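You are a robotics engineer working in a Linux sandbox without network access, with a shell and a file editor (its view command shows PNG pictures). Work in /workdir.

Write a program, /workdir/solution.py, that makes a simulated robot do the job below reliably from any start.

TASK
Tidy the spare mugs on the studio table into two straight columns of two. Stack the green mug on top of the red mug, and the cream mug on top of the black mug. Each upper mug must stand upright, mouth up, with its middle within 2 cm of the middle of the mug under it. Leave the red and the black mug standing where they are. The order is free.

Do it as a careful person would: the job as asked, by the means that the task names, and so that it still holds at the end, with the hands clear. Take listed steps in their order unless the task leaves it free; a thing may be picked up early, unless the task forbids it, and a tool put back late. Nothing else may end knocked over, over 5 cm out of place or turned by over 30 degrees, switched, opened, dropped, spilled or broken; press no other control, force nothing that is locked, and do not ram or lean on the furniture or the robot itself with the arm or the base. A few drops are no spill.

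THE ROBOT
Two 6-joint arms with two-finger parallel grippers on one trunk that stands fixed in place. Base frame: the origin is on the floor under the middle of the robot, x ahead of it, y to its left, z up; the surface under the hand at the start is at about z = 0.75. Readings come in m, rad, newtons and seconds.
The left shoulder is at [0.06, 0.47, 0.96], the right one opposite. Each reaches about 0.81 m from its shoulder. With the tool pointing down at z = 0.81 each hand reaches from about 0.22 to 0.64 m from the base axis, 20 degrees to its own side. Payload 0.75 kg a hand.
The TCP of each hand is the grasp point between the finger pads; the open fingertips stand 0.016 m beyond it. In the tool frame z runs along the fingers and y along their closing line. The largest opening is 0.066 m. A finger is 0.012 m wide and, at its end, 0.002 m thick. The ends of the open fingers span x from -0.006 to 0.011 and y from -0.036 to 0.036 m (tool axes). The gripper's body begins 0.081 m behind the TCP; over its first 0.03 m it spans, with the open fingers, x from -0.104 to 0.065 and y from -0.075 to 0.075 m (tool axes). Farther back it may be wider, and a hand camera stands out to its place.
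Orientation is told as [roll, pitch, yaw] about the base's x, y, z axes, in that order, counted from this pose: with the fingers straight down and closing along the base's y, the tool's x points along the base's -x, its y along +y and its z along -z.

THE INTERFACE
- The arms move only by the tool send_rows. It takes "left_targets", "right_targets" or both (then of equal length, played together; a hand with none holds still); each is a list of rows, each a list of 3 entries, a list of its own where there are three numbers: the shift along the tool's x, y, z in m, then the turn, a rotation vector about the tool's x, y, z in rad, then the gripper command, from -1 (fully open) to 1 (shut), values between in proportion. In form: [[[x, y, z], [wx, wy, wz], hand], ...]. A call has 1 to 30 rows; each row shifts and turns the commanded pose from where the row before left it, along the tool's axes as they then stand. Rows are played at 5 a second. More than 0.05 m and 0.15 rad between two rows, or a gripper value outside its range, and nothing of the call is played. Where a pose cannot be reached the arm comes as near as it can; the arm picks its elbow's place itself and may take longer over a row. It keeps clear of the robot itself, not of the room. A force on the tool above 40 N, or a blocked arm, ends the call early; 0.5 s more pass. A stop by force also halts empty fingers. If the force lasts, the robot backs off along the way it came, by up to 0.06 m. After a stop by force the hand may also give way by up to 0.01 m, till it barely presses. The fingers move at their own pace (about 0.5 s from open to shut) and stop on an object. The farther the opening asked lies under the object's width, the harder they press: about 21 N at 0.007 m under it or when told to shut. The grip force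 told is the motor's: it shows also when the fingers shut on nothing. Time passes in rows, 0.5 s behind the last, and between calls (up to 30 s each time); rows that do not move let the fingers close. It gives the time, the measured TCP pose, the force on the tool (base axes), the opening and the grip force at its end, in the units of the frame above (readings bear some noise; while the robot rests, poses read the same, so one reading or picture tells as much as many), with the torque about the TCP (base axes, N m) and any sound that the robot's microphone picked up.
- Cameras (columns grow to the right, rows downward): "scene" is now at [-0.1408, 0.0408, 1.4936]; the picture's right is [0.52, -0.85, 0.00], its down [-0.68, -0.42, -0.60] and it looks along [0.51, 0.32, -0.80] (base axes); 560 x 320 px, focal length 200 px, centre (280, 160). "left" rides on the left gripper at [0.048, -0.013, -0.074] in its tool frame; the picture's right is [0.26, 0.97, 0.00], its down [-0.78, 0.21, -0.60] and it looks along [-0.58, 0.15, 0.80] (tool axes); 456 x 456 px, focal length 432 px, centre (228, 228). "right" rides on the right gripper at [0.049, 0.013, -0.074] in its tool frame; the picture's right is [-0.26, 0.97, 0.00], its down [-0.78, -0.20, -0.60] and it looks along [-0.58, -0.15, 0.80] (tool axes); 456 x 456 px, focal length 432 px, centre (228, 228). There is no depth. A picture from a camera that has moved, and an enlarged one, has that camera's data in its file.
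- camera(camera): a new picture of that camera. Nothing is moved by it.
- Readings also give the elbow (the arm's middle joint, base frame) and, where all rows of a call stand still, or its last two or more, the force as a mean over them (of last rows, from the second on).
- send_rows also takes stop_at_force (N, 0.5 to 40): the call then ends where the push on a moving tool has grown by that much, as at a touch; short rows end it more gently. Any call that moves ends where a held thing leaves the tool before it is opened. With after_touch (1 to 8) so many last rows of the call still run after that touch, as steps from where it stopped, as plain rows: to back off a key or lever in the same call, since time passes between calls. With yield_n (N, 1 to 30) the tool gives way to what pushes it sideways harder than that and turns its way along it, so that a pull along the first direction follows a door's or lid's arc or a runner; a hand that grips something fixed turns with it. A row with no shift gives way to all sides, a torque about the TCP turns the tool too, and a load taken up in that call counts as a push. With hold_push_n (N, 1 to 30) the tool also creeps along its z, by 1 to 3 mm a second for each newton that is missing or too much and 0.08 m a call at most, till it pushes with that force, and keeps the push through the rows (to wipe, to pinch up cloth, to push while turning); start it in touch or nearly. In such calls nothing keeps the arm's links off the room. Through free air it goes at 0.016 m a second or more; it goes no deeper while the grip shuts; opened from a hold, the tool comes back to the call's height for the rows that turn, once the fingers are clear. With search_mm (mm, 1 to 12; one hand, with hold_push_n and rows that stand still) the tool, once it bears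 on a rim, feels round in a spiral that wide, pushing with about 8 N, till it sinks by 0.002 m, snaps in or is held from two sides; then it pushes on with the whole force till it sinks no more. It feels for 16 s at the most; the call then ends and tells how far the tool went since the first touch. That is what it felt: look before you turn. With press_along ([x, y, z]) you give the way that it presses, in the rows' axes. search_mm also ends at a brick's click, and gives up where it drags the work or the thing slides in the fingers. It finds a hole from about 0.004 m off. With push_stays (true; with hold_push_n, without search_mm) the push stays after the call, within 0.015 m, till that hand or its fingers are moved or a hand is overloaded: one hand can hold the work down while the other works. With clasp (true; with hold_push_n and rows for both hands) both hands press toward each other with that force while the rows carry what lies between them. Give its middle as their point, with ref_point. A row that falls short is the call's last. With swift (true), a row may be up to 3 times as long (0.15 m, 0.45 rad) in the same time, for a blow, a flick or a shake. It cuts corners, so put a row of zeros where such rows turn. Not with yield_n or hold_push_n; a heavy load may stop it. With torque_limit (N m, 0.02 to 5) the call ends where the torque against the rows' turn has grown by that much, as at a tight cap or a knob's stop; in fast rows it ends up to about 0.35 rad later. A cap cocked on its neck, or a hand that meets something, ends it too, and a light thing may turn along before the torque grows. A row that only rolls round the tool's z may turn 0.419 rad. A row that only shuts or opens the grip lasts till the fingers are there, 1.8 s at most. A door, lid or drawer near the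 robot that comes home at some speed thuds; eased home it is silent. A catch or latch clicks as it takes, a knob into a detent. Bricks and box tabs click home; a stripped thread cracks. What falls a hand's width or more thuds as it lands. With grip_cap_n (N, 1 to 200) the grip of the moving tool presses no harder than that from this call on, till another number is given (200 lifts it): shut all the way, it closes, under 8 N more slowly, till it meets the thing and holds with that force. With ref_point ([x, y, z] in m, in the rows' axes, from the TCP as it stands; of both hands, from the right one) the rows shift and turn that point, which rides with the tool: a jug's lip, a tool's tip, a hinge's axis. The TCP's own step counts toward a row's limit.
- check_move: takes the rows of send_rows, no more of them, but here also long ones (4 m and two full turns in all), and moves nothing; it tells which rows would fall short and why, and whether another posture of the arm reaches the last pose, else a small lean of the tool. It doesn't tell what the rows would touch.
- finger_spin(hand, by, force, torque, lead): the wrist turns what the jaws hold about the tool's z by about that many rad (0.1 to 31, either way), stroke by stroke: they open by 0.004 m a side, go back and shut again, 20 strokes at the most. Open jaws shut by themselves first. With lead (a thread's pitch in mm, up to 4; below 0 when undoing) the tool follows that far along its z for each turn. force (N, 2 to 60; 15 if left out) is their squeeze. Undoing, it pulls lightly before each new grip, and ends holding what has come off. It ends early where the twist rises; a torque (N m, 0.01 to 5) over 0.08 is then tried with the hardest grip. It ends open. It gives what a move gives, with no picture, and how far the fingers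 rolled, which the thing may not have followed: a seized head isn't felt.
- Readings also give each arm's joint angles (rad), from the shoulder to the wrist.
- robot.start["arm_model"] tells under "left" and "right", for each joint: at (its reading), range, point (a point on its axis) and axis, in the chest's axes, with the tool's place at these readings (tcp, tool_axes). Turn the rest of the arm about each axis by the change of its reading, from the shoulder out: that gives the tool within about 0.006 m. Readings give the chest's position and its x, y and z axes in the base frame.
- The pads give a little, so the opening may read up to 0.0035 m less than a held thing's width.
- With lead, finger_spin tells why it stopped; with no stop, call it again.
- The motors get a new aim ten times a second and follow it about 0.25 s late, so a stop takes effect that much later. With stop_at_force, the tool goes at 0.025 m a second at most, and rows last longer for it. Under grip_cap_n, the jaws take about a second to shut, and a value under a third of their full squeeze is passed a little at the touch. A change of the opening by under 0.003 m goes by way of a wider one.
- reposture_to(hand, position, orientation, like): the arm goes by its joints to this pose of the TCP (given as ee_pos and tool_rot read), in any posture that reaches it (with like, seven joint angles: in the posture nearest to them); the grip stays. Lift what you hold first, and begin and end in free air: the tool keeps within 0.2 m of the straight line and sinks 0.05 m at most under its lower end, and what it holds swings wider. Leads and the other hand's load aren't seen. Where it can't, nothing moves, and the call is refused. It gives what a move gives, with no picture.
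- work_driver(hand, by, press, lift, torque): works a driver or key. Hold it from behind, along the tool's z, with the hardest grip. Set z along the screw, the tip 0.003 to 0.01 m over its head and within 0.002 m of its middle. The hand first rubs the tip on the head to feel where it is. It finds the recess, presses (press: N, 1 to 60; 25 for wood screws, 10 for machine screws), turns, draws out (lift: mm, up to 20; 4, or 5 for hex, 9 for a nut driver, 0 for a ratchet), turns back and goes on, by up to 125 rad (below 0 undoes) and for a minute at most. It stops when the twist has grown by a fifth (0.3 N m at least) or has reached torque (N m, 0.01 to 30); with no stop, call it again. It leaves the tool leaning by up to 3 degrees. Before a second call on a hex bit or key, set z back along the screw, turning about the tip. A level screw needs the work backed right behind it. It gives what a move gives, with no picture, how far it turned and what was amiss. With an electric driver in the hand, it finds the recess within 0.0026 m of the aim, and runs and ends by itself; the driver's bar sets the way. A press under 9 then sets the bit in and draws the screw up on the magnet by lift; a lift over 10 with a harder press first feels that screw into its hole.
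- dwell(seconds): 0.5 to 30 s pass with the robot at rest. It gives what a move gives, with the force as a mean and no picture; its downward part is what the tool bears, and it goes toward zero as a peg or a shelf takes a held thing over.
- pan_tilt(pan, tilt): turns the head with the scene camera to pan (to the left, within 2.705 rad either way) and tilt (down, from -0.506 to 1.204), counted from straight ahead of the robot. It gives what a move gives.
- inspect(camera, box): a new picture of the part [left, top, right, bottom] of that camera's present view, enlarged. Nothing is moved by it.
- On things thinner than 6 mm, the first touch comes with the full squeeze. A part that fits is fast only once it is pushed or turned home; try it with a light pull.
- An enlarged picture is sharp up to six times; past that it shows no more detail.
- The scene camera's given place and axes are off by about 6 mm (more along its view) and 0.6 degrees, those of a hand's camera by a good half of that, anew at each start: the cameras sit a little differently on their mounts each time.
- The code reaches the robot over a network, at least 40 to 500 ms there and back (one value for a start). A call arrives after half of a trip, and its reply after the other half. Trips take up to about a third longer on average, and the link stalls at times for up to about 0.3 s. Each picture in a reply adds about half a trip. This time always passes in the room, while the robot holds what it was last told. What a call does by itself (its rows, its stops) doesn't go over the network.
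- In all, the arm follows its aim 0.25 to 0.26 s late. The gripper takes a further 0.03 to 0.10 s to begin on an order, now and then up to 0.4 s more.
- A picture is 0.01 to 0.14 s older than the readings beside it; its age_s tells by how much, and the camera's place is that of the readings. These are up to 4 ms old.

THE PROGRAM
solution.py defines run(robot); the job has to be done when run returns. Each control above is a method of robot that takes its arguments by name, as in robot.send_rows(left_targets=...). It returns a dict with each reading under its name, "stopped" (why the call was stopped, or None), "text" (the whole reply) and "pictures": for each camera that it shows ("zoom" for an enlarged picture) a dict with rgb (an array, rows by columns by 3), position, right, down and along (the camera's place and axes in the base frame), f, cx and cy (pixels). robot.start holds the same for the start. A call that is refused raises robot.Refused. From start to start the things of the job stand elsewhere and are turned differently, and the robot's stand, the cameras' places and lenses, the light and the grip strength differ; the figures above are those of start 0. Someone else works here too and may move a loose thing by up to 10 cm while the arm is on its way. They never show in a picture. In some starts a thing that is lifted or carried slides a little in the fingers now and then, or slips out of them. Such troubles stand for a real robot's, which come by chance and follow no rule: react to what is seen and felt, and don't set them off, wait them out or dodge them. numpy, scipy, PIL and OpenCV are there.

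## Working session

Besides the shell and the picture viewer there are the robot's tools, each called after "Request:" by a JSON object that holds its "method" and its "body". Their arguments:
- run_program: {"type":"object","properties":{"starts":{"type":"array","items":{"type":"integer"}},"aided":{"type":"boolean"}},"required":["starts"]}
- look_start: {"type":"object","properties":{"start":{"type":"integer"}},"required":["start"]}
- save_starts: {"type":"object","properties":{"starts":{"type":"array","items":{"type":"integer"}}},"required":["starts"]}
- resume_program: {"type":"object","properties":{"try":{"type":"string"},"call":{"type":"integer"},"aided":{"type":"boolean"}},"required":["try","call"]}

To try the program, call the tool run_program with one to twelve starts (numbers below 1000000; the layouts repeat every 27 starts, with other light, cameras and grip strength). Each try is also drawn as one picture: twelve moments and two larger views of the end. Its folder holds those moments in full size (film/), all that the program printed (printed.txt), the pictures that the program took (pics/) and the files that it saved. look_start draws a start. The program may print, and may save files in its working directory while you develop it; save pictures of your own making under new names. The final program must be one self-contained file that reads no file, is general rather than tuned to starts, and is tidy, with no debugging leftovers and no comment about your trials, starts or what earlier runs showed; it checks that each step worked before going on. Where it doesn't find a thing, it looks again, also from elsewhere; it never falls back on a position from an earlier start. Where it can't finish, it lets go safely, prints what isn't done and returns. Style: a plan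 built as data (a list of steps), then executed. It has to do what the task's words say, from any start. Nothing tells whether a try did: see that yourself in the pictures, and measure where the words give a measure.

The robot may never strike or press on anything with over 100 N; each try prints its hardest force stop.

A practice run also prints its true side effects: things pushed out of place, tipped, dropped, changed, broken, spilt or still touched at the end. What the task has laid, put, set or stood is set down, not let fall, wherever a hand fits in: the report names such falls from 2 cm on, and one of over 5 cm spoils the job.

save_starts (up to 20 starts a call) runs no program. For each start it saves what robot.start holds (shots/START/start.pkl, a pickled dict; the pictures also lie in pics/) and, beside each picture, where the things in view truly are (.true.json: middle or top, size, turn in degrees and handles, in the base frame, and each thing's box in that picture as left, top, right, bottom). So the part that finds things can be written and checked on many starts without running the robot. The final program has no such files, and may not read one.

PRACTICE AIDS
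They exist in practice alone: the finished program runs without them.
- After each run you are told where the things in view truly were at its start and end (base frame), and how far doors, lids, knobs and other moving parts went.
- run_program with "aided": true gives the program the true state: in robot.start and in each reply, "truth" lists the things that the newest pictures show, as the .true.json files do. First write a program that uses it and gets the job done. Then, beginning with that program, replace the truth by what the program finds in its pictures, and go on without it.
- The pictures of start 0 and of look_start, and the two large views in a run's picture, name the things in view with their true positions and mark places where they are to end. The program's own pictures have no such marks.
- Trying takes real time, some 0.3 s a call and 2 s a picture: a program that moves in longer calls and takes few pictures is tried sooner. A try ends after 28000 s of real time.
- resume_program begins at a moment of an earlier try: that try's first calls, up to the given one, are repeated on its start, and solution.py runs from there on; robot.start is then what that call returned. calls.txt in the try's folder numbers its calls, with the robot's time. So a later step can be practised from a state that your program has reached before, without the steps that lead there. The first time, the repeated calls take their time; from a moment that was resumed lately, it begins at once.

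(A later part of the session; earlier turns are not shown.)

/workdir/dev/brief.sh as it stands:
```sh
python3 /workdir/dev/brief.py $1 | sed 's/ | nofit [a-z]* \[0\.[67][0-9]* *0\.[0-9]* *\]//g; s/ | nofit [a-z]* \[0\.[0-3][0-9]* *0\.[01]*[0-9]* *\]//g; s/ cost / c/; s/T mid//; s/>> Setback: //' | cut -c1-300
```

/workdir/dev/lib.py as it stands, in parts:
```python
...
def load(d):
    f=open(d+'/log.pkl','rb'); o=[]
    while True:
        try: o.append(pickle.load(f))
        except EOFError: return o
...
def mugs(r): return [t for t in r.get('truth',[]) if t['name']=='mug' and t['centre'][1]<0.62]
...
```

Request:
{"method": "run_program", "body": {"starts": [101,102,103,104,105,106,107,108,109,110,111,112], "aided": true}}

```text
start 101: the program ran to its end; ended at 169 s after 101 calls; force stops 0; side effects: none; picture: runs/018_start101/film.png
truly, at the start (base frame, m): mug middle [0.279, 0.272, 0.797], turned -90.0 degrees; mug middle [0.365, 0.067, 0.797], turned 149.0 degrees; mug middle [0.29, -0.282, 0.797], turned -90.0 degrees; mug middle [0.235, -0.12, 0.797], turned 96.0 degrees; guest boom swivel middle [0.454, 0.171, 0.847], turned to -0.0 degrees (shut 0.0, open 40.0); host boom swivel middle [0.464, -0.187, 0.847], turned to -0.0 degrees (shut 0.0, open 40.0); index card middle [0.48, 0.0, 0.75], its own corners [[0.439, 0.061, 0.75], [0.445, -0.065, 0.75], [0.521, -0.062, 0.75], [0.515, 0.065, 0.75]], 100% lying open; binder clip middle [0.46, -0.29, 0.758], turned -70.0 degrees; sticky notes middle [0.48, 0.285, 0.755], turned -84.0 degrees
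truly, at the end (base frame, m): mug middle [0.365, 0.068, 0.889], turned 146.0 degrees; mug middle [0.365, 0.067, 0.797], turned 150.0 degrees; mug middle [0.235, -0.12, 0.889], turned 97.0 degrees; mug middle [0.235, -0.12, 0.797], turned 96.0 degrees; dial middle [0.33, 0.63, 0.798], turned to 0.0 degrees (shut 0.0, open 355.0); highlighter cap middle [0.446, 0.466, 0.759], turned 8.0 degrees; memory card middle [0.446, -0.452, 0.751], turned -98.0 degrees; highlighter middle [0.452, 0.419, 0.758], turned 8.0 degrees; guest fader middle [0.29, -0.635, 0.788], slid to 0.06 (shut 0.0, open 0.06); memory card middle [0.441, -0.497, 0.751], turned -78.0 degrees; guest gain knob middle [0.363, -0.635, 0.789], turned to 135.0 degrees (shut 0.0, open 270.0); sponge middle [0.46, 0.55, 0.766]; kitchen timer middle [0.33, 0.63, 0.767], turned -80.0 degrees; binder clip middle [0.46, -0.29, 0.758], turned -70.0 degrees; host boom swivel middle [0.464, -0.187, 0.847], turned to -0.0 degrees (shut 0.0, open 40.0); recording console cord middle [0.454, -0.584, 0.758]
truly, parts that move: guest boom swivel turns from 0 (shut) to 40 (open) degrees: -0 at the start, -0 to -0 on the way, -0 at the end; host boom swivel turns from 0 (shut) to 40 (open) degrees: -0 at the start, -0 to -0 on the way, -0 at the end; dial turns from 0 (shut) to 355 (open) degrees: 0 at the start, 0 to 0 on the way, 0 at the end; guest fader slides from 0 (shut) to 60 (open) mm: 60 at the start, 60 to 60 on the way, 60 at the end; guest gain knob turns from 0 (shut) to 270 (open) degrees: 135 at the start, 135 to 135 on the way, 135 at the end; guest mute button slides from 0 (shut) to 2 (open) mm: -0 at the start, -0 to -0 on the way, -0 at the end; host boom arm turns from 0 (shut) to 45 (open) degrees: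 -0 at the start, -0 to -0 on the way, -0 at the end; guest boom arm turns from 0 (shut) to 45 (open) degrees: -0 at the start, -0 to -0 on the way, -0 at the end
green on red: done
cream on black: done

start 102: the program ran to its end; ended at 129 s after 98 calls; force stops 0; side effects: none; picture: runs/018_start102/film.png
truly, at the start (base frame, m): mug middle [0.37, 0.259, 0.797], turned -90.0 degrees; mug middle [0.389, -0.029, 0.797], turned -83.0 degrees; mug middle [0.433, -0.394, 0.797], turned -90.0 degrees; mug middle [0.313, -0.155, 0.797], turned 171.0 degrees; guest boom swivel middle [0.504, 0.171, 0.847], turned to -0.0 degrees (shut 0.0, open 40.0); index card middle [0.53, 0.0, 0.75], its own corners [[0.489, 0.061, 0.75], [0.495, -0.065, 0.75], [0.571, -0.061, 0.75], [0.565, 0.065, 0.75]], 100% lying open; host boom swivel middle [0.514, -0.187, 0.847], turned to -0.0 degrees (shut 0.0, open 40.0); sticky notes middle [0.53, 0.285, 0.755], turned -84.0 degrees; guest boom arm middle [0.76, 0.216, 0.948], turned to -0.0 degrees (shut 0.0, open 45.0); binder clip middle [0.51, -0.29, 0.758], turned -70.0 degrees
truly, at the end (base frame, m): mug middle [0.388, -0.029, 0.889], turned -87.0 degrees; mug middle [0.389, -0.029, 0.797], turned -83.0 degrees; mug middle [0.313, -0.157, 0.889], turned 176.0 degrees; mug middle [0.313, -0.155, 0.797], turned 171.0 degrees; dial middle [0.38, 0.63, 0.798], turned to 0.0 degrees (shut 0.0, open 355.0); guest fader middle [0.34, -0.635, 0.788], slid to 0.06 (shut 0.0, open 0.06); guest mute button middle [0.372, -0.635, 0.783], slid to -0.0 (shut 0.0, open 0.002); guest gain knob middle [0.413, -0.635, 0.789], turned to 135.0 degrees (shut 0.0, open 270.0); highlighter cap middle [0.496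, 0.466, 0.759], turned 8.0 degrees; memory card middle [0.496, -0.452, 0.751], turned -98.0 degrees; memory card middle [0.491, -0.497, 0.751], turned -78.0 degrees; highlighter middle [0.502, 0.419, 0.758], turned 8.0 degrees; kitchen timer middle [0.38, 0.63, 0.767], turned -80.0 degrees; host fader middle [0.34, -0.685, 0.788], slid to 0.06 (shut 0.0, open 0.06); sponge middle [0.51, 0.55, 0.766]; binder clip middle [0.51, -0.29, 0.758], turned -70.0 degrees
truly, parts that move: guest boom swivel turns from 0 (shut) to 40 (open) degrees: -0 at the start, -0 to -0 on the way, -0 at the end; host boom swivel turns from 0 (shut) to 40 (open) degrees: -0 at the start, -0 to -0 on the way, -0 at the end; guest boom arm turns from 0 (shut) to 45 (open) degrees: -0 at the start, -0 to -0 on the way, -0 at the end; dial turns from 0 (shut) to 355 (open) degrees: 0 at the start, 0 to 0 on the way, 0 at the end; guest gain knob turns from 0 (shut) to 270 (open) degrees: 135 at the start, 135 to 135 on the way, 135 at the end; host fader slides from 0 (shut) to 60 (open) mm: 60 at the start, 60 to 60 on the way, 60 at the end; host gain knob turns from 0 (shut) to 270 (open) degrees: 135 at the start, 135 to 135 on the way, 135 at the end; host boom arm turns from 0 (shut) to 45 (open) degrees: -0 at the start, -0 to -0 on the way, -0 at the end
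green on red: done
cream on black: done

start 103: the program ran to its end; ended at 224 s after 146 calls; force stops 0; side effects: none; picture: runs/018_start103/film.png
truly, at the start (base frame, m): mug middle [0.566, 0.311, 0.797], turned -90.0 degrees; mug middle [0.442, 0.145, 0.797], turned 155.0 degrees; mug middle [0.541, -0.312, 0.797], turned -90.0 degrees; mug middle [0.506, -0.074, 0.797], turned 83.0 degrees; mug middle [0.51, 0.83, 0.797], turned 110.0 degrees; dial middle [0.58, 0.68, 0.798], turned to 0.0 degrees (shut 0.0, open 355.0); kitchen timer middle [0.58, 0.68, 0.767], turned -80.0 degrees; tall glass middle [0.67, 0.84, 0.825], turned -90.0 degrees
truly, at the end (base frame, m): mug middle [0.442, 0.146, 0.889], turned 155.0 degrees; mug middle [0.442, 0.145, 0.797], turned 155.0 degrees; mug middle [0.511, -0.076, 0.889], turned 66.0 degrees; mug middle [0.506, -0.074, 0.797], turned 83.0 degrees; guest fader middle [0.54, -0.585, 0.788], slid to 0.06 (shut 0.0, open 0.06); music fader middle [0.48, -0.685, 0.788], slid to 0.0 (shut 0.0, open 0.06); host fader middle [0.54, -0.635, 0.788], slid to 0.06 (shut 0.0, open 0.06); guest mute button middle [0.572, -0.585, 0.783], slid to -0.0 (shut 0.0, open 0.002); host mute button middle [0.572, -0.635, 0.783], slid to -0.0 (shut 0.0, open 0.002); guest gain knob middle [0.613, -0.585, 0.789], turned to 135.0 degrees (shut 0.0, open 270.0); dial middle [0.58, 0.68, 0.798], turned to 0.0 degrees (shut 0.0, open 355.0); record button middle [0.483, -0.735, 0.783], slid to -0.0 (shut 0.0, open 0.002); host gain knob middle [0.613, -0.635, 0.789], turned to 135.0 degrees (shut 0.0, open 270.0); jingle button middle [0.572, -0.685, 0.783], slid to -0.0 (shut 0.0, open 0.002)
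truly, parts that move: dial turns from 0 (shut) to 355 (open) degrees: 0 at the start, 0 to 0 on the way, 0 at the end; guest fader slides from 0 (shut) to 60 (open) mm: 60 at the start, 60 to 60 on the way, 60 at the end; music fader slides from 0 (shut) to 60 (open) mm: 0 at the start, 0 to 0 on the way, 0 at the end; guest gain knob turns from 0 (shut) to 270 (open) degrees: 135 at the start, 135 to 135 on the way, 135 at the end; record button slides from 0 (shut) to 2 (open) mm: -0 at the start, -0 to -0 on the way, -0 at the end; host fader slides from 0 (shut) to 60 (open) mm: 60 at the start, 60 to 60 on the way, 60 at the end; guest mute button slides from 0 (shut) to 2 (open) mm: -0 at the start, -0 to -0 on the way, -0 at the end; host mute button slides from 0 (shut) to 2 (open) mm: -0 at the start, -0 to -0 on the way, -0 at the end
Setback: the fingers do not hold the mug's wall.
Setback: the fingers do not hold the mug's wall.
green on red: done
cream on black: done

start 104: the program ran to its end; ended at 175 s after 140 calls; force stops 0; side effects: none; picture: runs/018_start104/film.png
truly, at the start (base frame, m): mug middle [0.337, 0.211, 0.797], turned -90.0 degrees; mug middle [0.267, -0.016, 0.797], turned 143.0 degrees; mug middle [0.302, -0.437, 0.797], turned -90.0 degrees; mug middle [0.399, -0.167, 0.797], turned 17.0 degrees; guest boom swivel middle [0.504, 0.121, 0.847], turned to -0.0 degrees (shut 0.0, open 40.0); index card middle [0.53, -0.05, 0.75], its own corners [[0.489, 0.011, 0.75], [0.495, -0.116, 0.75], [0.571, -0.112, 0.75], [0.565, 0.015, 0.75]], 100% lying open; host boom swivel middle [0.514, -0.237, 0.847], turned to -0.0 degrees (shut 0.0, open 40.0); sticky notes middle [0.53, 0.235, 0.755], turned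 -84.0 degrees; guest boom arm middle [0.76, 0.166, 0.948], turned to -0.0 degrees (shut 0.0, open 45.0); highlighter middle [0.502, 0.369, 0.758], turned 8.0 degrees; binder clip middle [0.51, -0.34, 0.758], turned -70.0 degrees
truly, at the end (base frame, m): mug middle [0.265, -0.019, 0.889], turned 153.0 degrees; mug middle [0.267, -0.016, 0.797], turned 143.0 degrees; mug middle [0.399, -0.166, 0.889], turned 21.0 degrees; mug middle [0.399, -0.167, 0.797], turned 17.0 degrees; dial middle [0.38, 0.58, 0.798], turned to 0.0 degrees (shut 0.0, open 355.0); kitchen timer middle [0.38, 0.58, 0.767], turned -80.0 degrees; highlighter cap middle [0.496, 0.416, 0.759], turned 8.0 degrees; host boom swivel middle [0.514, -0.237, 0.847], turned to -0.0 degrees (shut 0.0, open 40.0); sponge middle [0.51, 0.5, 0.766]; binder clip middle [0.51, -0.34, 0.758], turned -70.0 degrees; memory card middle [0.496, -0.502, 0.751], turned -98.0 degrees; highlighter middle [0.502, 0.369, 0.758], turned 8.0 degrees; memory card middle [0.491, -0.547, 0.751], turned -78.0 degrees; guest fader middle [0.34, -0.685, 0.788], slid to 0.06 (shut 0.0, open 0.06); guest gain knob middle [0.413, -0.685, 0.789], turned to 135.0 degrees (shut 0.0, open 270.0); mug middle [0.31, 0.73, 0.797], turned 110.0 degrees
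truly, parts that move: guest boom swivel turns from 0 (shut) to 40 (open) degrees: -0 at the start, -0 to -0 on the way, -0 at the end; host boom swivel turns from 0 (shut) to 40 (open) degrees: -0 at the start, -0 to -0 on the way, -0 at the end; guest boom arm turns from 0 (shut) to 45 (open) degrees: -0 at the start, -0 to -0 on the way, -0 at the end; dial turns from 0 (shut) to 355 (open) degrees: 0 at the start, 0 to 0 on the way, 0 at the end; guest fader slides from 0 (shut) to 60 (open) mm: 60 at the start, 60 to 60 on the way, 60 at the end; guest gain knob turns from 0 (shut) to 270 (open) degrees: 135 at the start, 135 to 135 on the way, 135 at the end; host fader slides from 0 (shut) to 60 (open) mm: 60 at the start, 60 to 60 on the way, 60 at the end; guest mute button slides from 0 (shut) to 2 (open) mm: -0 at the start, -0 to -0 on the way, -0 at the end
green on red: done
cream on black: done

start 105: the program ran to its end; ended at 271 s after 177 calls; force stops 0; side effects: none; picture: runs/018_start105/film.png
truly, at the start (base frame, m): mug middle [0.445, 0.281, 0.797], turned -90.0 degrees; mug middle [0.454, 0.143, 0.797], turned -26.0 degrees; mug middle [0.388, -0.16, 0.797], turned -90.0 degrees; mug middle [0.43, 0.004, 0.797], turned -177.0 degrees; host boom swivel middle [0.614, -0.137, 0.847], turned to -0.0 degrees (shut 0.0, open 40.0); guest boom swivel middle [0.604, 0.221, 0.847], turned to -0.0 degrees (shut 0.0, open 40.0); binder clip middle [0.61, -0.24, 0.758], turned -70.0 degrees; index card middle [0.63, 0.05, 0.75], its own corners [[0.589, 0.111, 0.75], [0.595, -0.016, 0.75], [0.671, -0.012, 0.75], [0.665, 0.115, 0.75]], 100% lying open
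truly, at the end (base frame, m): mug middle [0.455, 0.145, 0.889], turned -18.0 degrees; mug middle [0.454, 0.143, 0.797], turned -26.0 degrees; mug middle [0.434, -0.006, 0.889], turned -144.0 degrees; mug middle [0.431, 0.004, 0.797], turned -178.0 degrees; guest fader middle [0.44, -0.585, 0.788], slid to 0.06 (shut 0.0, open 0.06); guest mute button middle [0.472, -0.585, 0.783], slid to -0.0 (shut 0.0, open 0.002); host fader middle [0.44, -0.635, 0.788], slid to 0.06 (shut 0.0, open 0.06); guest gain knob middle [0.513, -0.585, 0.789], turned to 135.0 degrees (shut 0.0, open 270.0); music fader middle [0.38, -0.685, 0.788], slid to 0.0 (shut 0.0, open 0.06); host mute button middle [0.472, -0.635, 0.783], slid to -0.0 (shut 0.0, open 0.002); host gain knob middle [0.513, -0.635, 0.789], turned to 135.0 degrees (shut 0.0, open 270.0); dial middle [0.48, 0.68, 0.798], turned to 0.0 degrees (shut 0.0, open 355.0); jingle button middle [0.472, -0.685, 0.783], slid to -0.0 (shut 0.0, open 0.002); kitchen timer middle [0.48, 0.68, 0.767], turned -80.0 degrees; memory card middle [0.591, -0.447, 0.751], turned -78.0 degrees; highlighter middle [0.602, 0.469, 0.758], turned 8.0 degrees
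truly, parts that move: host boom swivel turns from 0 (shut) to 40 (open) degrees: -0 at the start, -0 to -0 on the way, -0 at the end; guest boom swivel turns from 0 (shut) to 40 (open) degrees: -0 at the start, -0 to -0 on the way, -0 at the end; dial turns from 0 (shut) to 355 (open) degrees: 0 at the start, 0 to 0 on the way, 0 at the end; guest fader slides from 0 (shut) to 60 (open) mm: 60 at the start, 60 to 60 on the way, 60 at the end; guest mute button slides from 0 (shut) to 2 (open) mm: -0 at the start, -0 to -0 on the way, -0 at the end; host fader slides from 0 (shut) to 60 (open) mm: 60 at the start, 60 to 60 on the way, 60 at the end; guest gain knob turns from 0 (shut) to 270 (open) degrees: 135 at the start, 135 to 135 on the way, 135 at the end; host mute button slides from 0 (shut) to 2 (open) mm: -0 at the start, -0 to -0 on the way, -0 at the end
Setback: the green mug is no longer at the fingers.
green on red: done
cream on black: done

start 106: the program ran to its end; ended at 138 s after 95 calls; force stops 0; side effects: none; picture: runs/018_start106/film.png
truly, at the start (base frame, m): mug middle [0.34, 0.272, 0.797], turned -90.0 degrees; mug middle [0.315, 0.107, 0.797], turned -166.0 degrees; mug middle [0.273, -0.339, 0.797], turned -90.0 degrees; mug middle [0.267, -0.071, 0.797], turned -64.0 degrees; host boom swivel middle [0.514, -0.187, 0.847], turned to -0.0 degrees (shut 0.0, open 40.0); guest boom swivel middle [0.504, 0.171, 0.847], turned to -0.0 degrees (shut 0.0, open 40.0); binder clip middle [0.51, -0.29, 0.758], turned -70.0 degrees; index card middle [0.53, 0.0, 0.75], its own corners [[0.489, 0.061, 0.75], [0.495, -0.066, 0.75], [0.571, -0.062, 0.75], [0.565, 0.065, 0.75]], 100% lying open; sticky notes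 middle [0.53, 0.285, 0.755], turned -84.0 degrees; pen middle [0.58, -0.36, 0.755], turned -86.0 degrees; memory card middle [0.496, -0.452, 0.751], turned -98.0 degrees
truly, at the end (base frame, m): mug middle [0.314, 0.11, 0.889], turned -178.0 degrees; mug middle [0.315, 0.106, 0.797], turned -166.0 degrees; mug middle [0.262, -0.073, 0.889], turned -81.0 degrees; mug middle [0.267, -0.071, 0.797], turned -64.0 degrees; dial middle [0.38, 0.63, 0.798], turned to 0.0 degrees (shut 0.0, open 355.0); guest fader middle [0.34, -0.635, 0.788], slid to 0.06 (shut 0.0, open 0.06); guest mute button middle [0.372, -0.635, 0.783], slid to -0.0 (shut 0.0, open 0.002); guest gain knob middle [0.413, -0.635, 0.789], turned to 135.0 degrees (shut 0.0, open 270.0); highlighter cap middle [0.496, 0.466, 0.759], turned 8.0 degrees; memory card middle [0.496, -0.452, 0.751], turned -98.0 degrees; kitchen timer middle [0.38, 0.63, 0.767], turned -80.0 degrees; memory card middle [0.491, -0.497, 0.751], turned -78.0 degrees; highlighter middle [0.502, 0.419, 0.758], turned 8.0 degrees; host fader middle [0.34, -0.685, 0.788], slid to 0.06 (shut 0.0, open 0.06); sponge middle [0.51, 0.55, 0.766]; host gain knob middle [0.413, -0.685, 0.789], turned to 135.0 degrees (shut 0.0, open 270.0)
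truly, parts that move: host boom swivel turns from 0 (shut) to 40 (open) degrees: -0 at the start, -0 to -0 on the way, -0 at the end; guest boom swivel turns from 0 (shut) to 40 (open) degrees: -0 at the start, -0 to -0 on the way, -0 at the end; dial turns from 0 (shut) to 355 (open) degrees: 0 at the start, 0 to 0 on the way, 0 at the end; guest fader slides from 0 (shut) to 60 (open) mm: 60 at the start, 60 to 60 on the way, 60 at the end; guest mute button slides from 0 (shut) to 2 (open) mm: -0 at the start, -0 to -0 on the way, -0 at the end; guest gain knob turns from 0 (shut) to 270 (open) degrees: 135 at the start, 135 to 135 on the way, 135 at the end; host fader slides from 0 (shut) to 60 (open) mm: 60 at the start, 60 to 60 on the way, 60 at the end; host gain knob turns from 0 (shut) to 270 (open) degrees: 135 at the start, 135 to 135 on the way, 135 at the end
green on red: done
cream on black: done

start 107: the program ran to its end; ended at 173 s after 107 calls; force stops 0; side effects: none; picture: runs/018_start107/film.png
truly, at the start (base frame, m): mug middle [0.315, 0.259, 0.797], turned -90.0 degrees; mug middle [0.357, 0.106, 0.797], turned 33.0 degrees; mug middle [0.283, -0.328, 0.797], turned -90.0 degrees; mug middle [0.333, -0.096, 0.797], turned 4.0 degrees; host boom swivel middle [0.464, -0.137, 0.847], turned to -0.0 degrees (shut 0.0, open 40.0); guest boom swivel middle [0.454, 0.221, 0.847], turned to -0.0 degrees (shut 0.0, open 40.0); binder clip middle [0.46, -0.24, 0.758], turned -70.0 degrees; pen middle [0.53, -0.31, 0.755], turned -86.0 degrees; memory card middle [0.446, -0.402, 0.751], turned -98.0 degrees; index card middle [0.48, 0.05, 0.75], its own corners [[0.439, 0.111, 0.75], [0.445, -0.015, 0.75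], [0.521, -0.011, 0.75], [0.515, 0.115, 0.75]], 100% lying open; host boom arm middle [0.716, -0.155, 0.939], turned to -0.0 degrees (shut 0.0, open 45.0); memory card middle [0.441, -0.447, 0.751], turned -78.0 degrees; sticky notes middle [0.48, 0.335, 0.755], turned -84.0 degrees; guest boom arm middle [0.71, 0.266, 0.948], turned to -0.0 degrees (shut 0.0, open 45.0); recording console plug middle [0.533, -0.496, 0.755], turned -90.0 degrees; recording console cord middle [0.454, -0.534, 0.758]
truly, at the end (base frame, m): mug middle [0.357, 0.106, 0.889], turned 35.0 degrees; mug middle [0.357, 0.106, 0.797], turned 33.0 degrees; mug middle [0.333, -0.094, 0.889], turned 9.0 degrees; mug middle [0.333, -0.096, 0.797], turned 4.0 degrees; guest fader middle [0.29, -0.585, 0.788], slid to 0.06 (shut 0.0, open 0.06); guest gain knob middle [0.363, -0.585, 0.789], turned to 135.0 degrees (shut 0.0, open 270.0); guest mute button middle [0.322, -0.585, 0.783], slid to -0.0 (shut 0.0, open 0.002); memory card middle [0.441, -0.447, 0.751], turned -78.0 degrees; highlighter middle [0.452, 0.469, 0.758], turned 8.0 degrees; memory card middle [0.446, -0.402, 0.751], turned -98.0 degrees; host fader middle [0.29, -0.635, 0.788], slid to 0.06 (shut 0.0, open 0.06); host gain knob middle [0.363, -0.635, 0.789], turned to 135.0 degrees (shut 0.0, open 270.0); guest boom swivel middle [0.454, 0.221, 0.847], turned to -0.0 degrees (shut 0.0, open 40.0); highlighter cap middle [0.446, 0.516, 0.759], turned 8.0 degrees; recording console cord middle [0.454, -0.534, 0.758]; dial middle [0.33, 0.68, 0.798], turned to 0.0 degrees (shut 0.0, open 355.0)
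truly, parts that move: host boom swivel turns from 0 (shut) to 40 (open) degrees: -0 at the start, -0 to -0 on the way, -0 at the end; guest boom swivel turns from 0 (shut) to 40 (open) degrees: -0 at the start, -0 to -0 on the way, -0 at the end; host boom arm turns from 0 (shut) to 45 (open) degrees: -0 at the start, -0 to -0 on the way, -0 at the end; guest boom arm turns from 0 (shut) to 45 (open) degrees: -0 at the start, -0 to -0 on the way, -0 at the end; dial turns from 0 (shut) to 355 (open) degrees: 0 at the start, 0 to 0 on the way, 0 at the end; host gain knob turns from 0 (shut) to 270 (open) degrees: 135 at the start, 135 to 135 on the way, 135 at the end; guest gain knob turns from 0 (shut) to 270 (open) degrees: 135 at the start, 135 to 135 on the way, 135 at the end; guest fader slides from 0 (shut) to 60 (open) mm: 60 at the start, 60 to 60 on the way, 60 at the end
green on red: done
cream on black: done

start 108: the program ran to its end; ended at 249 s after 236 calls; force stops 0; side effects: mug tipped; picture: runs/018_start108/film.png
truly, at the start (base frame, m): mug middle [0.418, 0.353, 0.797], turned -90.0 degrees; mug middle [0.331, 0.093, 0.797], turned -6.0 degrees; mug middle [0.273, -0.116, 0.797], turned -90.0 degrees; mug middle [0.404, -0.036, 0.797], turned 57.0 degrees; host boom swivel middle [0.514, -0.137, 0.847], turned to -0.0 degrees (shut 0.0, open 40.0); guest boom swivel middle [0.504, 0.221, 0.847], turned to -0.0 degrees (shut 0.0, open 40.0); index card middle [0.53, 0.05, 0.75], its own corners [[0.489, 0.111, 0.75], [0.495, -0.016, 0.75], [0.571, -0.012, 0.75], [0.565, 0.115, 0.75]], 100% lying open; binder clip middle [0.51, -0.24, 0.758], turned -70.0 degrees
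truly, at the end (base frame, m): mug middle [0.361, 0.272, 0.781], turned 34.0 degrees; mug middle [0.331, 0.093, 0.797], turned -6.0 degrees; mug middle [0.4, -0.034, 0.889], turned 73.0 degrees; mug middle [0.404, -0.036, 0.797], turned 57.0 degrees; guest fader middle [0.34, -0.585, 0.788], slid to 0.06 (shut 0.0, open 0.06); guest gain knob middle [0.413, -0.585, 0.789], turned to 135.0 degrees (shut 0.0, open 270.0); host fader middle [0.34, -0.635, 0.788], slid to 0.06 (shut 0.0, open 0.06); guest mute button middle [0.372, -0.585, 0.783], slid to -0.0 (shut 0.0, open 0.002); dial middle [0.38, 0.68, 0.798], turned to 0.0 degrees (shut 0.0, open 355.0); host gain knob middle [0.413, -0.635, 0.789], turned to 135.0 degrees (shut 0.0, open 270.0); host mute button middle [0.372, -0.635, 0.783], slid to -0.0 (shut 0.0, open 0.002); jingle button middle [0.372, -0.685, 0.783], slid to -0.0 (shut 0.0, open 0.002); kitchen timer middle [0.38, 0.68, 0.767], turned -80.0 degrees; memory card middle [0.405, -0.75, 0.796], turned -90.0 degrees; headphone volume knob middle [0.35, -0.75, 0.789], turned to 135.0 degrees (shut 0.0, open 270.0); sponge middle [0.51, 0.6, 0.766]
truly, parts that move: host boom swivel turns from 0 (shut) to 40 (open) degrees: -0 at the start, -0 to -0 on the way, -0 at the end; guest boom swivel turns from 0 (shut) to 40 (open) degrees: -0 at the start, -0 to -0 on the way, -0 at the end; dial turns from 0 (shut) to 355 (open) degrees: 0 at the start, 0 to 0 on the way, 0 at the end; guest fader slides from 0 (shut) to 60 (open) mm: 60 at the start, 60 to 60 on the way, 60 at the end; guest mute button slides from 0 (shut) to 2 (open) mm: -0 at the start, -0 to -0 on the way, -0 at the end; guest gain knob turns from 0 (shut) to 270 (open) degrees: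 135 at the start, 135 to 135 on the way, 135 at the end; host fader slides from 0 (shut) to 60 (open) mm: 60 at the start, 60 to 60 on the way, 60 at the end; host mute button slides from 0 (shut) to 2 (open) mm: -0 at the start, -0 to -0 on the way, -0 at the end
Setback: the fingers do not hold the mug's wall.
Setback: no standing green mug is in sight.
Setback: no standing green mug is in sight.
Setback: no standing green mug is in sight.
Setback: no standing green mug is in sight.
Setback: no standing green mug is in sight.
green on red: NOT done
cream on black: done

start 109: the program ran to its end; ended at 138 s after 95 calls; force stops 0; side effects: none; picture: runs/018_start109/film.png
truly, at the start (base frame, m): mug middle [0.344, 0.164, 0.797], turned -90.0 degrees; mug middle [0.236, 0.062, 0.797], turned -107.0 degrees; mug middle [0.37, -0.298, 0.797], turned -90.0 degrees; mug middle [0.325, -0.099, 0.797], turned 63.0 degrees; guest boom swivel middle [0.454, 0.171, 0.847], turned to -0.0 degrees (shut 0.0, open 40.0); host boom swivel middle [0.464, -0.187, 0.847], turned to -0.0 degrees (shut 0.0, open 40.0); index card middle [0.48, 0.0, 0.75], its own corners [[0.439, 0.061, 0.75], [0.445, -0.065, 0.75], [0.521, -0.062, 0.75], [0.515, 0.065, 0.75]], 100% lying open; sticky notes middle [0.48, 0.285, 0.755], turned -84.0 degrees; guest boom arm middle [0.71, 0.216, 0.948], turned to -0.0 degrees (shut 0.0, open 45.0); binder clip middle [0.46, -0.29, 0.758], turned -70.0 degrees; highlighter middle [0.452, 0.419, 0.758], turned 8.0 degrees; marker pen middle [0.51, 0.41, 0.758], turned -5.0 degrees
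truly, at the end (base frame, m): mug middle [0.234, 0.062, 0.889], turned -111.0 degrees; mug middle [0.236, 0.062, 0.797], turned -107.0 degrees; mug middle [0.324, -0.099, 0.889], turned 67.0 degrees; mug middle [0.325, -0.099, 0.797], turned 64.0 degrees; dial middle [0.33, 0.63, 0.798], turned to 0.0 degrees (shut 0.0, open 355.0); memory card middle [0.446, -0.452, 0.751], turned -98.0 degrees; highlighter cap middle [0.446, 0.466, 0.759], turned 8.0 degrees; memory card middle [0.441, -0.497, 0.751], turned -78.0 degrees; guest gain knob middle [0.363, -0.635, 0.789], turned to 135.0 degrees (shut 0.0, open 270.0); guest fader middle [0.29, -0.635, 0.788], slid to 0.06 (shut 0.0, open 0.06); highlighter middle [0.452, 0.419, 0.758], turned 8.0 degrees; guest mute button middle [0.322, -0.635, 0.783], slid to -0.0 (shut 0.0, open 0.002); sponge middle [0.46, 0.55, 0.766]; kitchen timer middle [0.33, 0.63, 0.767], turned -80.0 degrees; binder clip middle [0.46, -0.29, 0.758], turned -70.0 degrees; recording console cord middle [0.454, -0.584, 0.758]
truly, parts that move: guest boom swivel turns from 0 (shut) to 40 (open) degrees: -0 at the start, -0 to -0 on the way, -0 at the end; host boom swivel turns from 0 (shut) to 40 (open) degrees: -0 at the start, -0 to -0 on the way, -0 at the end; guest boom arm turns from 0 (shut) to 45 (open) degrees: -0 at the start, -0 to -0 on the way, -0 at the end; dial turns from 0 (shut) to 355 (open) degrees: 0 at the start, 0 to 0 on the way, 0 at the end; guest gain knob turns from 0 (shut) to 270 (open) degrees: 135 at the start, 135 to 135 on the way, 135 at the end; guest fader slides from 0 (shut) to 60 (open) mm: 60 at the start, 60 to 60 on the way, 60 at the end; guest mute button slides from 0 (shut) to 2 (open) mm: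 -0 at the start, -0 to -0 on the way, -0 at the end; host fader slides from 0 (shut) to 60 (open) mm: 60 at the start, 60 to 60 on the way, 60 at the end
green on red: done
cream on black: done

start 110: the program ran to its end; ended at 185 s after 112 calls; force stops 0; side effects: none; picture: runs/018_start110/film.png
truly, at the start (base frame, m): mug middle [0.387, 0.394, 0.797], turned -90.0 degrees; mug middle [0.315, 0.174, 0.797], turned 114.0 degrees; mug middle [0.323, -0.36, 0.797], turned -90.0 degrees; mug middle [0.351, -0.083, 0.797], turned 159.0 degrees; host boom swivel middle [0.514, -0.137, 0.847], turned to -0.0 degrees (shut 0.0, open 40.0); guest boom swivel middle [0.504, 0.221, 0.847], turned to -0.0 degrees (shut 0.0, open 40.0); binder clip middle [0.51, -0.24, 0.758], turned -70.0 degrees; index card middle [0.53, 0.05, 0.75], its own corners [[0.489, 0.111, 0.75], [0.495, -0.015, 0.75], [0.571, -0.011, 0.75], [0.565, 0.115, 0.75]], 100% lying open; pen middle [0.58, -0.31, 0.755], turned -86.0 degrees; host boom arm middle [0.766, -0.155, 0.939], turned to -0.0 degrees (shut 0.0, open 45.0); memory card middle [0.496, -0.402, 0.751], turned -98.0 degrees
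truly, at the end (base frame, m): mug middle [0.316, 0.175, 0.889], turned 110.0 degrees; mug middle [0.315, 0.174, 0.797], turned 114.0 degrees; mug middle [0.351, -0.084, 0.889], turned 161.0 degrees; mug middle [0.351, -0.083, 0.797], turned 159.0 degrees; guest fader middle [0.34, -0.585, 0.788], slid to 0.06 (shut 0.0, open 0.06); guest mute button middle [0.372, -0.585, 0.783], slid to -0.0 (shut 0.0, open 0.002); guest gain knob middle [0.413, -0.585, 0.789], turned to 135.0 degrees (shut 0.0, open 270.0); host fader middle [0.34, -0.635, 0.788], slid to 0.06 (shut 0.0, open 0.06); host mute button middle [0.372, -0.635, 0.783], slid to -0.0 (shut 0.0, open 0.002); host gain knob middle [0.413, -0.635, 0.789], turned to 135.0 degrees (shut 0.0, open 270.0); memory card middle [0.491, -0.447, 0.751], turned -78.0 degrees; highlighter middle [0.502, 0.469, 0.758], turned 8.0 degrees; memory card middle [0.496, -0.402, 0.751], turned -98.0 degrees; guest boom swivel middle [0.504, 0.221, 0.847], turned to -0.0 degrees (shut 0.0, open 40.0); highlighter cap middle [0.496, 0.516, 0.759], turned 8.0 degrees; dial middle [0.38, 0.68, 0.798], turned to 0.0 degrees (shut 0.0, open 355.0)
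truly, parts that move: host boom swivel turns from 0 (shut) to 40 (open) degrees: -0 at the start, -0 to -0 on the way, -0 at the end; guest boom swivel turns from 0 (shut) to 40 (open) degrees: -0 at the start, -0 to -0 on the way, -0 at the end; host boom arm turns from 0 (shut) to 45 (open) degrees: -0 at the start, -0 to -0 on the way, -0 at the end; dial turns from 0 (shut) to 355 (open) degrees: 0 at the start, 0 to 0 on the way, 0 at the end; guest fader slides from 0 (shut) to 60 (open) mm: 60 at the start, 60 to 60 on the way, 60 at the end; guest gain knob turns from 0 (shut) to 270 (open) degrees: 135 at the start, 135 to 135 on the way, 135 at the end; host fader slides from 0 (shut) to 60 (open) mm: 60 at the start, 60 to 60 on the way, 60 at the end; host mute button slides from 0 (shut) to 2 (open) mm: -0 at the start, -0 to -0 on the way, -0 at the end
Setback: the fingers do not hold the mug's wall.
green on red: done
cream on black: done

start 111: the program ran to its end; ended at 145 s after 103 calls; force stops 0; side effects: none; picture: runs/018_start111/film.png
truly, at the start (base frame, m): mug middle [0.389, 0.298, 0.797], turned -90.0 degrees; mug middle [0.284, 0.144, 0.797], turned 153.0 degrees; mug middle [0.294, -0.179, 0.797], turned -90.0 degrees; mug middle [0.295, 0.002, 0.797], turned 82.0 degrees; host boom swivel middle [0.514, -0.137, 0.847], turned to -0.0 degrees (shut 0.0, open 40.0); guest boom swivel middle [0.504, 0.221, 0.847], turned to -0.0 degrees (shut 0.0, open 40.0); index card middle [0.53, 0.05, 0.75], its own corners [[0.489, 0.111, 0.75], [0.495, -0.015, 0.75], [0.571, -0.011, 0.75], [0.565, 0.115, 0.75]], 100% lying open; binder clip middle [0.51, -0.24, 0.758], turned -70.0 degrees
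truly, at the end (base frame, m): mug middle [0.284, 0.145, 0.889], turned 151.0 degrees; mug middle [0.284, 0.144, 0.797], turned 153.0 degrees; mug middle [0.298, 0.001, 0.889], turned 75.0 degrees; mug middle [0.295, 0.002, 0.797], turned 83.0 degrees; guest fader middle [0.34, -0.585, 0.788], slid to 0.06 (shut 0.0, open 0.06); guest mute button middle [0.372, -0.585, 0.783], slid to -0.0 (shut 0.0, open 0.002); guest gain knob middle [0.413, -0.585, 0.789], turned to 135.0 degrees (shut 0.0, open 270.0); host fader middle [0.34, -0.635, 0.788], slid to 0.06 (shut 0.0, open 0.06); host mute button middle [0.372, -0.635, 0.783], slid to -0.0 (shut 0.0, open 0.002); host gain knob middle [0.413, -0.635, 0.789], turned to 135.0 degrees (shut 0.0, open 270.0); memory card middle [0.491, -0.447, 0.751], turned -78.0 degrees; highlighter middle [0.502, 0.469, 0.758], turned 8.0 degrees; highlighter cap middle [0.496, 0.516, 0.759], turned 8.0 degrees; memory card middle [0.496, -0.402, 0.751], turned -98.0 degrees; guest boom swivel middle [0.504, 0.221, 0.847], turned to -0.0 degrees (shut 0.0, open 40.0); dial middle [0.38, 0.68, 0.798], turned to 0.0 degrees (shut 0.0, open 355.0)
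truly, parts that move: host boom swivel turns from 0 (shut) to 40 (open) degrees: -0 at the start, -0 to -0 on the way, -0 at the end; guest boom swivel turns from 0 (shut) to 40 (open) degrees: -0 at the start, -0 to -0 on the way, -0 at the end; dial turns from 0 (shut) to 355 (open) degrees: 0 at the start, 0 to 0 on the way, 0 at the end; guest fader slides from 0 (shut) to 60 (open) mm: 60 at the start, 60 to 60 on the way, 60 at the end; guest mute button slides from 0 (shut) to 2 (open) mm: -0 at the start, -0 to -0 on the way, -0 at the end; guest gain knob turns from 0 (shut) to 270 (open) degrees: 135 at the start, 135 to 135 on the way, 135 at the end; host fader slides from 0 (shut) to 60 (open) mm: 60 at the start, 60 to 60 on the way, 60 at the end; host mute button slides from 0 (shut) to 2 (open) mm: -0 at the start, -0 to -0 on the way, -0 at the end
green on red: done
cream on black: done

start 112: the program ran to its end; ended at 161 s after 100 calls; force stops 0; side effects: none; picture: runs/018_start112/film.png
truly, at the start (base frame, m): mug middle [0.412, 0.257, 0.797], turned -90.0 degrees; mug middle [0.391, 0.081, 0.797], turned 32.0 degrees; mug middle [0.41, -0.363, 0.797], turned -90.0 degrees; mug middle [0.266, -0.136, 0.797], turned 153.0 degrees; guest boom swivel middle [0.504, 0.171, 0.847], turned to -0.0 degrees (shut 0.0, open 40.0); host boom swivel middle [0.514, -0.187, 0.847], turned to -0.0 degrees (shut 0.0, open 40.0); index card middle [0.53, 0.0, 0.75], its own corners [[0.489, 0.061, 0.75], [0.495, -0.066, 0.75], [0.571, -0.062, 0.75], [0.565, 0.065, 0.75]], 100% lying open; sticky notes middle [0.53, 0.285, 0.755], turned -84.0 degrees; binder clip middle [0.51, -0.29, 0.758], turned -70.0 degrees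; highlighter middle [0.502, 0.419, 0.758], turned 8.0 degrees; marker pen middle [0.56, 0.41, 0.758], turned -5.0 degrees
truly, at the end (base frame, m): mug middle [0.39, 0.083, 0.888], turned 39.0 degrees; mug middle [0.391, 0.081, 0.797], turned 33.0 degrees; mug middle [0.266, -0.136, 0.889], turned 153.0 degrees; mug middle [0.266, -0.136, 0.797], turned 153.0 degrees; guest fader middle [0.34, -0.635, 0.788], slid to 0.06 (shut 0.0, open 0.06); dial middle [0.38, 0.63, 0.798], turned to 0.0 degrees (shut 0.0, open 355.0); guest mute button middle [0.372, -0.635, 0.783], slid to -0.0 (shut 0.0, open 0.002); guest gain knob middle [0.413, -0.635, 0.789], turned to 135.0 degrees (shut 0.0, open 270.0); memory card middle [0.496, -0.452, 0.751], turned -98.0 degrees; memory card middle [0.491, -0.497, 0.751], turned -78.0 degrees; highlighter cap middle [0.496, 0.466, 0.759], turned 8.0 degrees; highlighter middle [0.502, 0.419, 0.758], turned 8.0 degrees; kitchen timer middle [0.38, 0.63, 0.767], turned -80.0 degrees; host fader middle [0.34, -0.685, 0.788], slid to 0.06 (shut 0.0, open 0.06); host gain knob middle [0.413, -0.685, 0.789], turned to 135.0 degrees (shut 0.0, open 270.0); sponge middle [0.51, 0.55, 0.766]
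truly, parts that move: guest boom swivel turns from 0 (shut) to 40 (open) degrees: -0 at the start, -0 to -0 on the way, -0 at the end; host boom swivel turns from 0 (shut) to 40 (open) degrees: -0 at the start, -0 to -0 on the way, -0 at the end; dial turns from 0 (shut) to 355 (open) degrees: 0 at the start, 0 to 0 on the way, 0 at the end; guest fader slides from 0 (shut) to 60 (open) mm: 60 at the start, 60 to 60 on the way, 60 at the end; guest gain knob turns from 0 (shut) to 270 (open) degrees: 135 at the start, 135 to 135 on the way, 135 at the end; host fader slides from 0 (shut) to 60 (open) mm: 60 at the start, 60 to 60 on the way, 60 at the end; host gain knob turns from 0 (shut) to 270 (open) degrees: 135 at the start, 135 to 135 on the way, 135 at the end; guest boom arm turns from 0 (shut) to 45 (open) degrees: -0 at the start, -0 to -0 on the way, -0 at the end
green on red: done
cream on black: done
```

```bash
cd /workdir; sh dev/brief.sh 018 | cut -c1-230; ls runs/018_start108/film; grep -n "" runs/018_start108/out.txt | sed -n 1,16p | cut -c1-220
```

```text
# 018_start101
  green left c1.4 spot -150 lean -10 twist 10 | carry z54.5 tilt 1 | lineups 3 | seat [-0.3 -0.1 -0.0] | end [-0.7 -0.1 0.5] tilt 1
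  cream right c1.0 spot 170 lean 0 twist 0 | carry z51.5 tilt 2 | lineups 2 | seat [0.4 0.2 -0.9] | end [0.3 0.0 0.5] tilt 0
# 018_start102
  green left c1.8 spot 170 lean -10 twist -10 | carry z64.5 tilt 5 | lineups 2 | seat [-0.3 -0.9 1.4] | end [0.3 0.1 0.5] tilt 1
  cream right c0.7 spot -160 lean 0 twist 0 | carry z62.5 tilt 2 | lineups 3 | seat [0.1 0.2 -0.2] | end [0.2 -0.4 0.5] tilt 0
# 018_start103
  green left c1.0 spot -90 lean 0 twist 20 | (lift) STOP stopped in row 11 (left hand): the held thing left the tool; the  | (lift) the fingers do not hold the mug's wall.
  cream right c3.3 spot -170 lean 0 twist -10 | carry z68.5 tilt 2 | lineups 2 | seat [0.6 0.9 2.4] | end [-0.4 -0.5 0.5] tilt 1
  green left c0.8 spot -90 lean 0 twist 10 | (lift) STOP stopped in row 11 (left hand): the held thing left the tool; the  | (lift) the fingers do not hold the mug's wall.
  green left c1.0 spot -120 lean -5 twist 10 | carry z65.5 tilt 4 | lineups 2 | seat [-0.1 0.2 -0.3] | end [0.0 1.0 0.5] tilt 0
# 018_start104
  green left c0.3 spot -90 lean 0 twist 10 | carry z65.5 tilt 3 | lineups 4 | nofit red [0.43 0.68] | seat [-1.0 0.6 1.5] | end [-0.3 -0.2 0.5] tilt 0
  cream right c0.2 spot -90 lean 0 twist 0 | carry z60.5 tilt 6 | lineups 4 | seat [0.1 -0.0 -0.6] | end [0.4 -0.2 0.5] tilt 0
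# 018_start105
  green left c1.6 spot 160 lean 0 twist -10 | (grip) the green mug is no longer at the fingers.
  cream right c7.1 spot 70 lean -15 twist 30 | carry z67.5 tilt 5 | lineups 3 | seat [1.0 -0.2 -0.2] | seat [-3.3 1.6 7.0] | seat [-1.0 -0.5 2.3] | end [-0.6 0.4 0.5] tilt 0
  green left c1.8 spot -90 lean 0 twist 10 | carry z71.5 tilt 3 | lineups 6 | seat [0.0 -0.5 0.4] | end [0.0 -0.4 0.5] tilt 0
# 018_start106
  green left c0.2 spot -100 lean 0 twist -10 | carry z58.5 tilt 1 | lineups 3 | seat [0.0 -1.0 0.3] | end [-0.5 0.1 0.5] tilt 1
  cream right c1.6 spot 160 lean 0 twist -20 | carry z54.5 tilt 2 | lineups 1 | seat [0.4 -0.0 -0.1] | end [0.3 -0.3 0.5] tilt 0
# 018_start107
  green left c0.2 spot -90 lean 0 twist 0 | carry z62.5 tilt 4 | lineups 2 | seat [0.5 -0.2 0.1] | end [0.4 -0.5 0.5] tilt 0
  cream right c0.4 spot -90 lean 0 twist 0 | carry z57.5 tilt 3 | lineups 5 | seat [0.6 0.4 -0.3] | end [0.2 0.4 0.5] tilt 0
# 018_start108
  green left c0.9 spot -80 lean 0 twist 20 | (carry) STOP stopped in row 10 (left hand): the held thing left the tool; the  | (carry) the fingers do not hold the mug's wall.
  cream right c1.2 spot -160 lean 5 twist 10 | carry z51.5 tilt 2 | lineups 2 | seat [1.6 1.1 -0.3] | end [0.7 -0.2 0.5] tilt 1
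  green  | (prepare) no standing green mug is in sight.
  green  | (prepare) no standing green mug is in sight.
  green  | (prepare) no standing green mug is in sight.
  green  | (prepare) no standing green mug is in sight.
  green  | (prepare) no standing green mug is in sight. | (prepare) >> green on red: NOT done
# 018_start109
  green left c0.7 spot 160 lean 0 twist 0 | carry z62.5 tilt 3 | lineups 2 | seat [-1.2 -0.4 0.8] | end [-0.8 -0.4 0.5] tilt 1
  cream right c0.1 spot -90 lean 0 twist 0 | carry z60.5 tilt 3 | lineups 2 | seat [-0.2 0.1 -0.6] | end [-0.1 -0.4 0.5] tilt 1
# 018_start110
  green left c0.1 spot -90 lean 0 twist 0 | carry z58.5 tilt 2 | lineups 2 | seat [0.1 -0.2 -0.0] | end [-0.2 0.5 0.5] tilt 1
  cream right c0.4 spot -90 lean 0 twist 0 | (lift) STOP stopped in row 10 (right hand): the held thing left the tool; the | (lift) the fingers do not hold the mug's wall.
  cream right c0.7 spot -160 lean 0 twist 0 | carry z55.5 tilt 3 | lineups 2 | seat [0.4 0.3 -1.0] | end [0.2 -0.4 0.5] tilt 0
# 018_start111
  green left c0.1 spot -90 lean 0 twist 0 | carry z34.5 tilt 1 | lineups 2 | seat [-0.2 -0.5 -0.2] | end [-0.3 0.4 0.5] tilt 1
  cream right c0.7 spot -150 lean 0 twist 0 | carry z63.5 tilt 2 | lineups 3 | seat [1.0 1.0 -0.8] | end [0.4 -0.5 0.5] tilt 1
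# 018_start112
  green left c1.7 spot -100 lean 0 twist 0 | carry z58.5 tilt 7 | lineups 3 | seat [-0.6 1.0 2.8] | end [0.2 0.4 -0.5] tilt 2
  cream right c0.3 spot -100 lean 0 twist 0 | carry z58.5 tilt 7 | lineups 2 | seat [-0.3 -0.3 -0.1] | end [0.0 0.0 0.5] tilt 0
00_0s.png
01_16s.png
02_43s.png
03_66s.png
04_85s.png
05_108s.png
06_134s.png
07_152s.png
08_178s.png
09_206s.png
10_228s.png
11_249s.png
1:   survey green [ 106.1  275.5  -91.5] tilt 0.0 yaws -88 -2 T mid[ 105.7  276.8  -91.5] tilt 0 -90.0 -6.0
2:   survey cream [-121.1  -46.6  -91.5] tilt 0.0 yaws -90 57 T mid[-120.8  -45.4  -91.5] tilt 0 -90.0 57.0
3:== prepare green red t=7
4:   left cost 0.9 spot -80 lean 0 twist 20
5:== approach green red t=16
6:   offset [   1.4    9.5    0.0] skew [-1.2  0.2]
7:== grip green red t=22
8:   confirm 0.90 [  -0.6    0.3   -2.3]
9:   confirm 0.84 [   0.1   -0.3    0.3]
10:   confirm 0.88 [   0.2    0.1    0.2]
11:   w 0.0052 T mid[ 100.7  277.8  -90.5] tilt 0
12:== lift green red t=33
13:   w 0.0036 T mid[  98.8  281.4   15.5] tilt 6
14:== carry green red t=37
15:      STOP stopped in row 10 (left hand): the held thing left the tool; the commanded pose is now the measured one 
16:>> Setback: the fingers do not hold the mug's wall.
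```

```bash
cd /workdir; python3 -c "
from PIL import Image
import glob
a=Image.open('runs/018_start108/film/11_249s.png'); print(a.size)
fs=[sorted(glob.glob('runs/018_start108/pics/*_scene.png'))[2],sorted(glob.glob('runs/015_start34/pics/*_scene.png'))[-1]]
W=Image.new('RGB',(1400,450))
w,h=a.size
W.paste(a.crop((int(w*.25),int(h*.35),int(w*.65),int(h*.8))).resize((700,450),Image.LANCZOS),(0,0))
b=Image.open(sorted(glob.glob('runs/015_start34/film/*.png'))[-1])
W.paste(b.crop((int(w*.25),int(h*.35),int(w*.75),int(h*.9))).resize((700,450),Image.LANCZOS),(700,0))
W.save('view/a.png')"; cat > dev/t12.py <<'EOF'
from data import *
for run in ['018_start108','015_start34']:
    L=lib.load('/workdir/runs/'+run); last=None
    for k,kw,r in L:
        for t in lib.mugs(r):
            if t['tilt']>30: last=t
    print(run,last)
EOF
cd dev; python3 t12.py; cat data.py; grep -n "STOP" -A2 ../runs/015_start34/out.txt | cut -c1-200 | head; sed -n 1,3p ../runs/015_start34/out.txt
```

```text
(640, 400)
018_start108 {'name': 'mug', 'centre': [0.361, 0.272, 0.781], 'size': [0.116, 0.078, 0.095], 'yaw': 34.0, 'tilt': 89, 'foot_top_z': [0.719, 0.842], 'handles': [[0.397, 0.306, 0.757]]}
015_start34 {'name': 'mug', 'centre': [0.224, -0.103, 0.803], 'size': [0.116, 0.078, 0.095], 'yaw': -147.0, 'tilt': 89, 'foot_top_z': [0.732, 0.873], 'handles': [[0.193, -0.113, 0.846]]}
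import sys; sys.path.insert(0,'/workdir/dev')
import lib, glob, numpy as np
COL=['green','red','cream','black']
def samples(pattern='runs/00[78]_*',kinds=None):
    """Yields (run, kind, colour, picture, truth by colour, last readings)."""
    for d in sorted(glob.glob('/workdir/'+pattern)):
        L=lib.load(d); T=None; note=None; last=L[0][2]
        for k,kw,r in L:
            if k=='note': note=kw; continue
            if 'clock' in r: last=r
            ms=lib.mugs(r)
            if T is None:
                if k=='camera' and len(ms)==4: T=dict(zip(COL,ms))
                else: continue
            left=list(ms); new={}
            for c in COL:
                for t in left:
                    if np.linalg.norm(np.array(t['centre'])-T[c]['centre'])<0.004: new[c]=t; left.remove(t); break
            for t in left:
                cs=[c for c in COL if c not in new]
                if note and len(note)>1 and note[1] in cs and note[0]!='stand': c=note[1]
                else: c=min(cs,key=lambda c:np.linalg.norm(np.array(t['centre'])-T[c]['centre']))
                new[c]=t
            T={**T,**new}
            if r.get('pictures') and k in('camera','inspect'):
                kind=note[0] if note else 'scene'
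                if kinds is None or kind in kinds:
                    yield d.split('/')[-1],kind,(note[1] if note and len(note)>1 else None),list(r['pictures'].values())[0],T,last
def tile(ims,cols,out='/workdir/view/a.png'):
    from PIL import Image
    h,w=ims[0].shape[:2]; rows=-(-len(ims)//cols); A=np.zeros((h*rows,w*cols,3),np.uint8)
    for i,a in enumerate(ims): A[i//cols*h:i//cols*h+h,i%cols*w:i%cols*w+w]=a
    Image.fromarray(A).save(out)
   survey green [ 121.6   85.7  -91.5] tilt 0.0 yaws -90 162 T mid[ 118.9   89.0  -91.5] tilt 0 -90.0 164.0
   survey cream [-137.2 -230.6  -91.5] tilt 0.0 yaws -90 -15 T mid[-131.8 -232.1  -91.5] tilt 0 -90.0 -15.0
== prepare green red t=7
```

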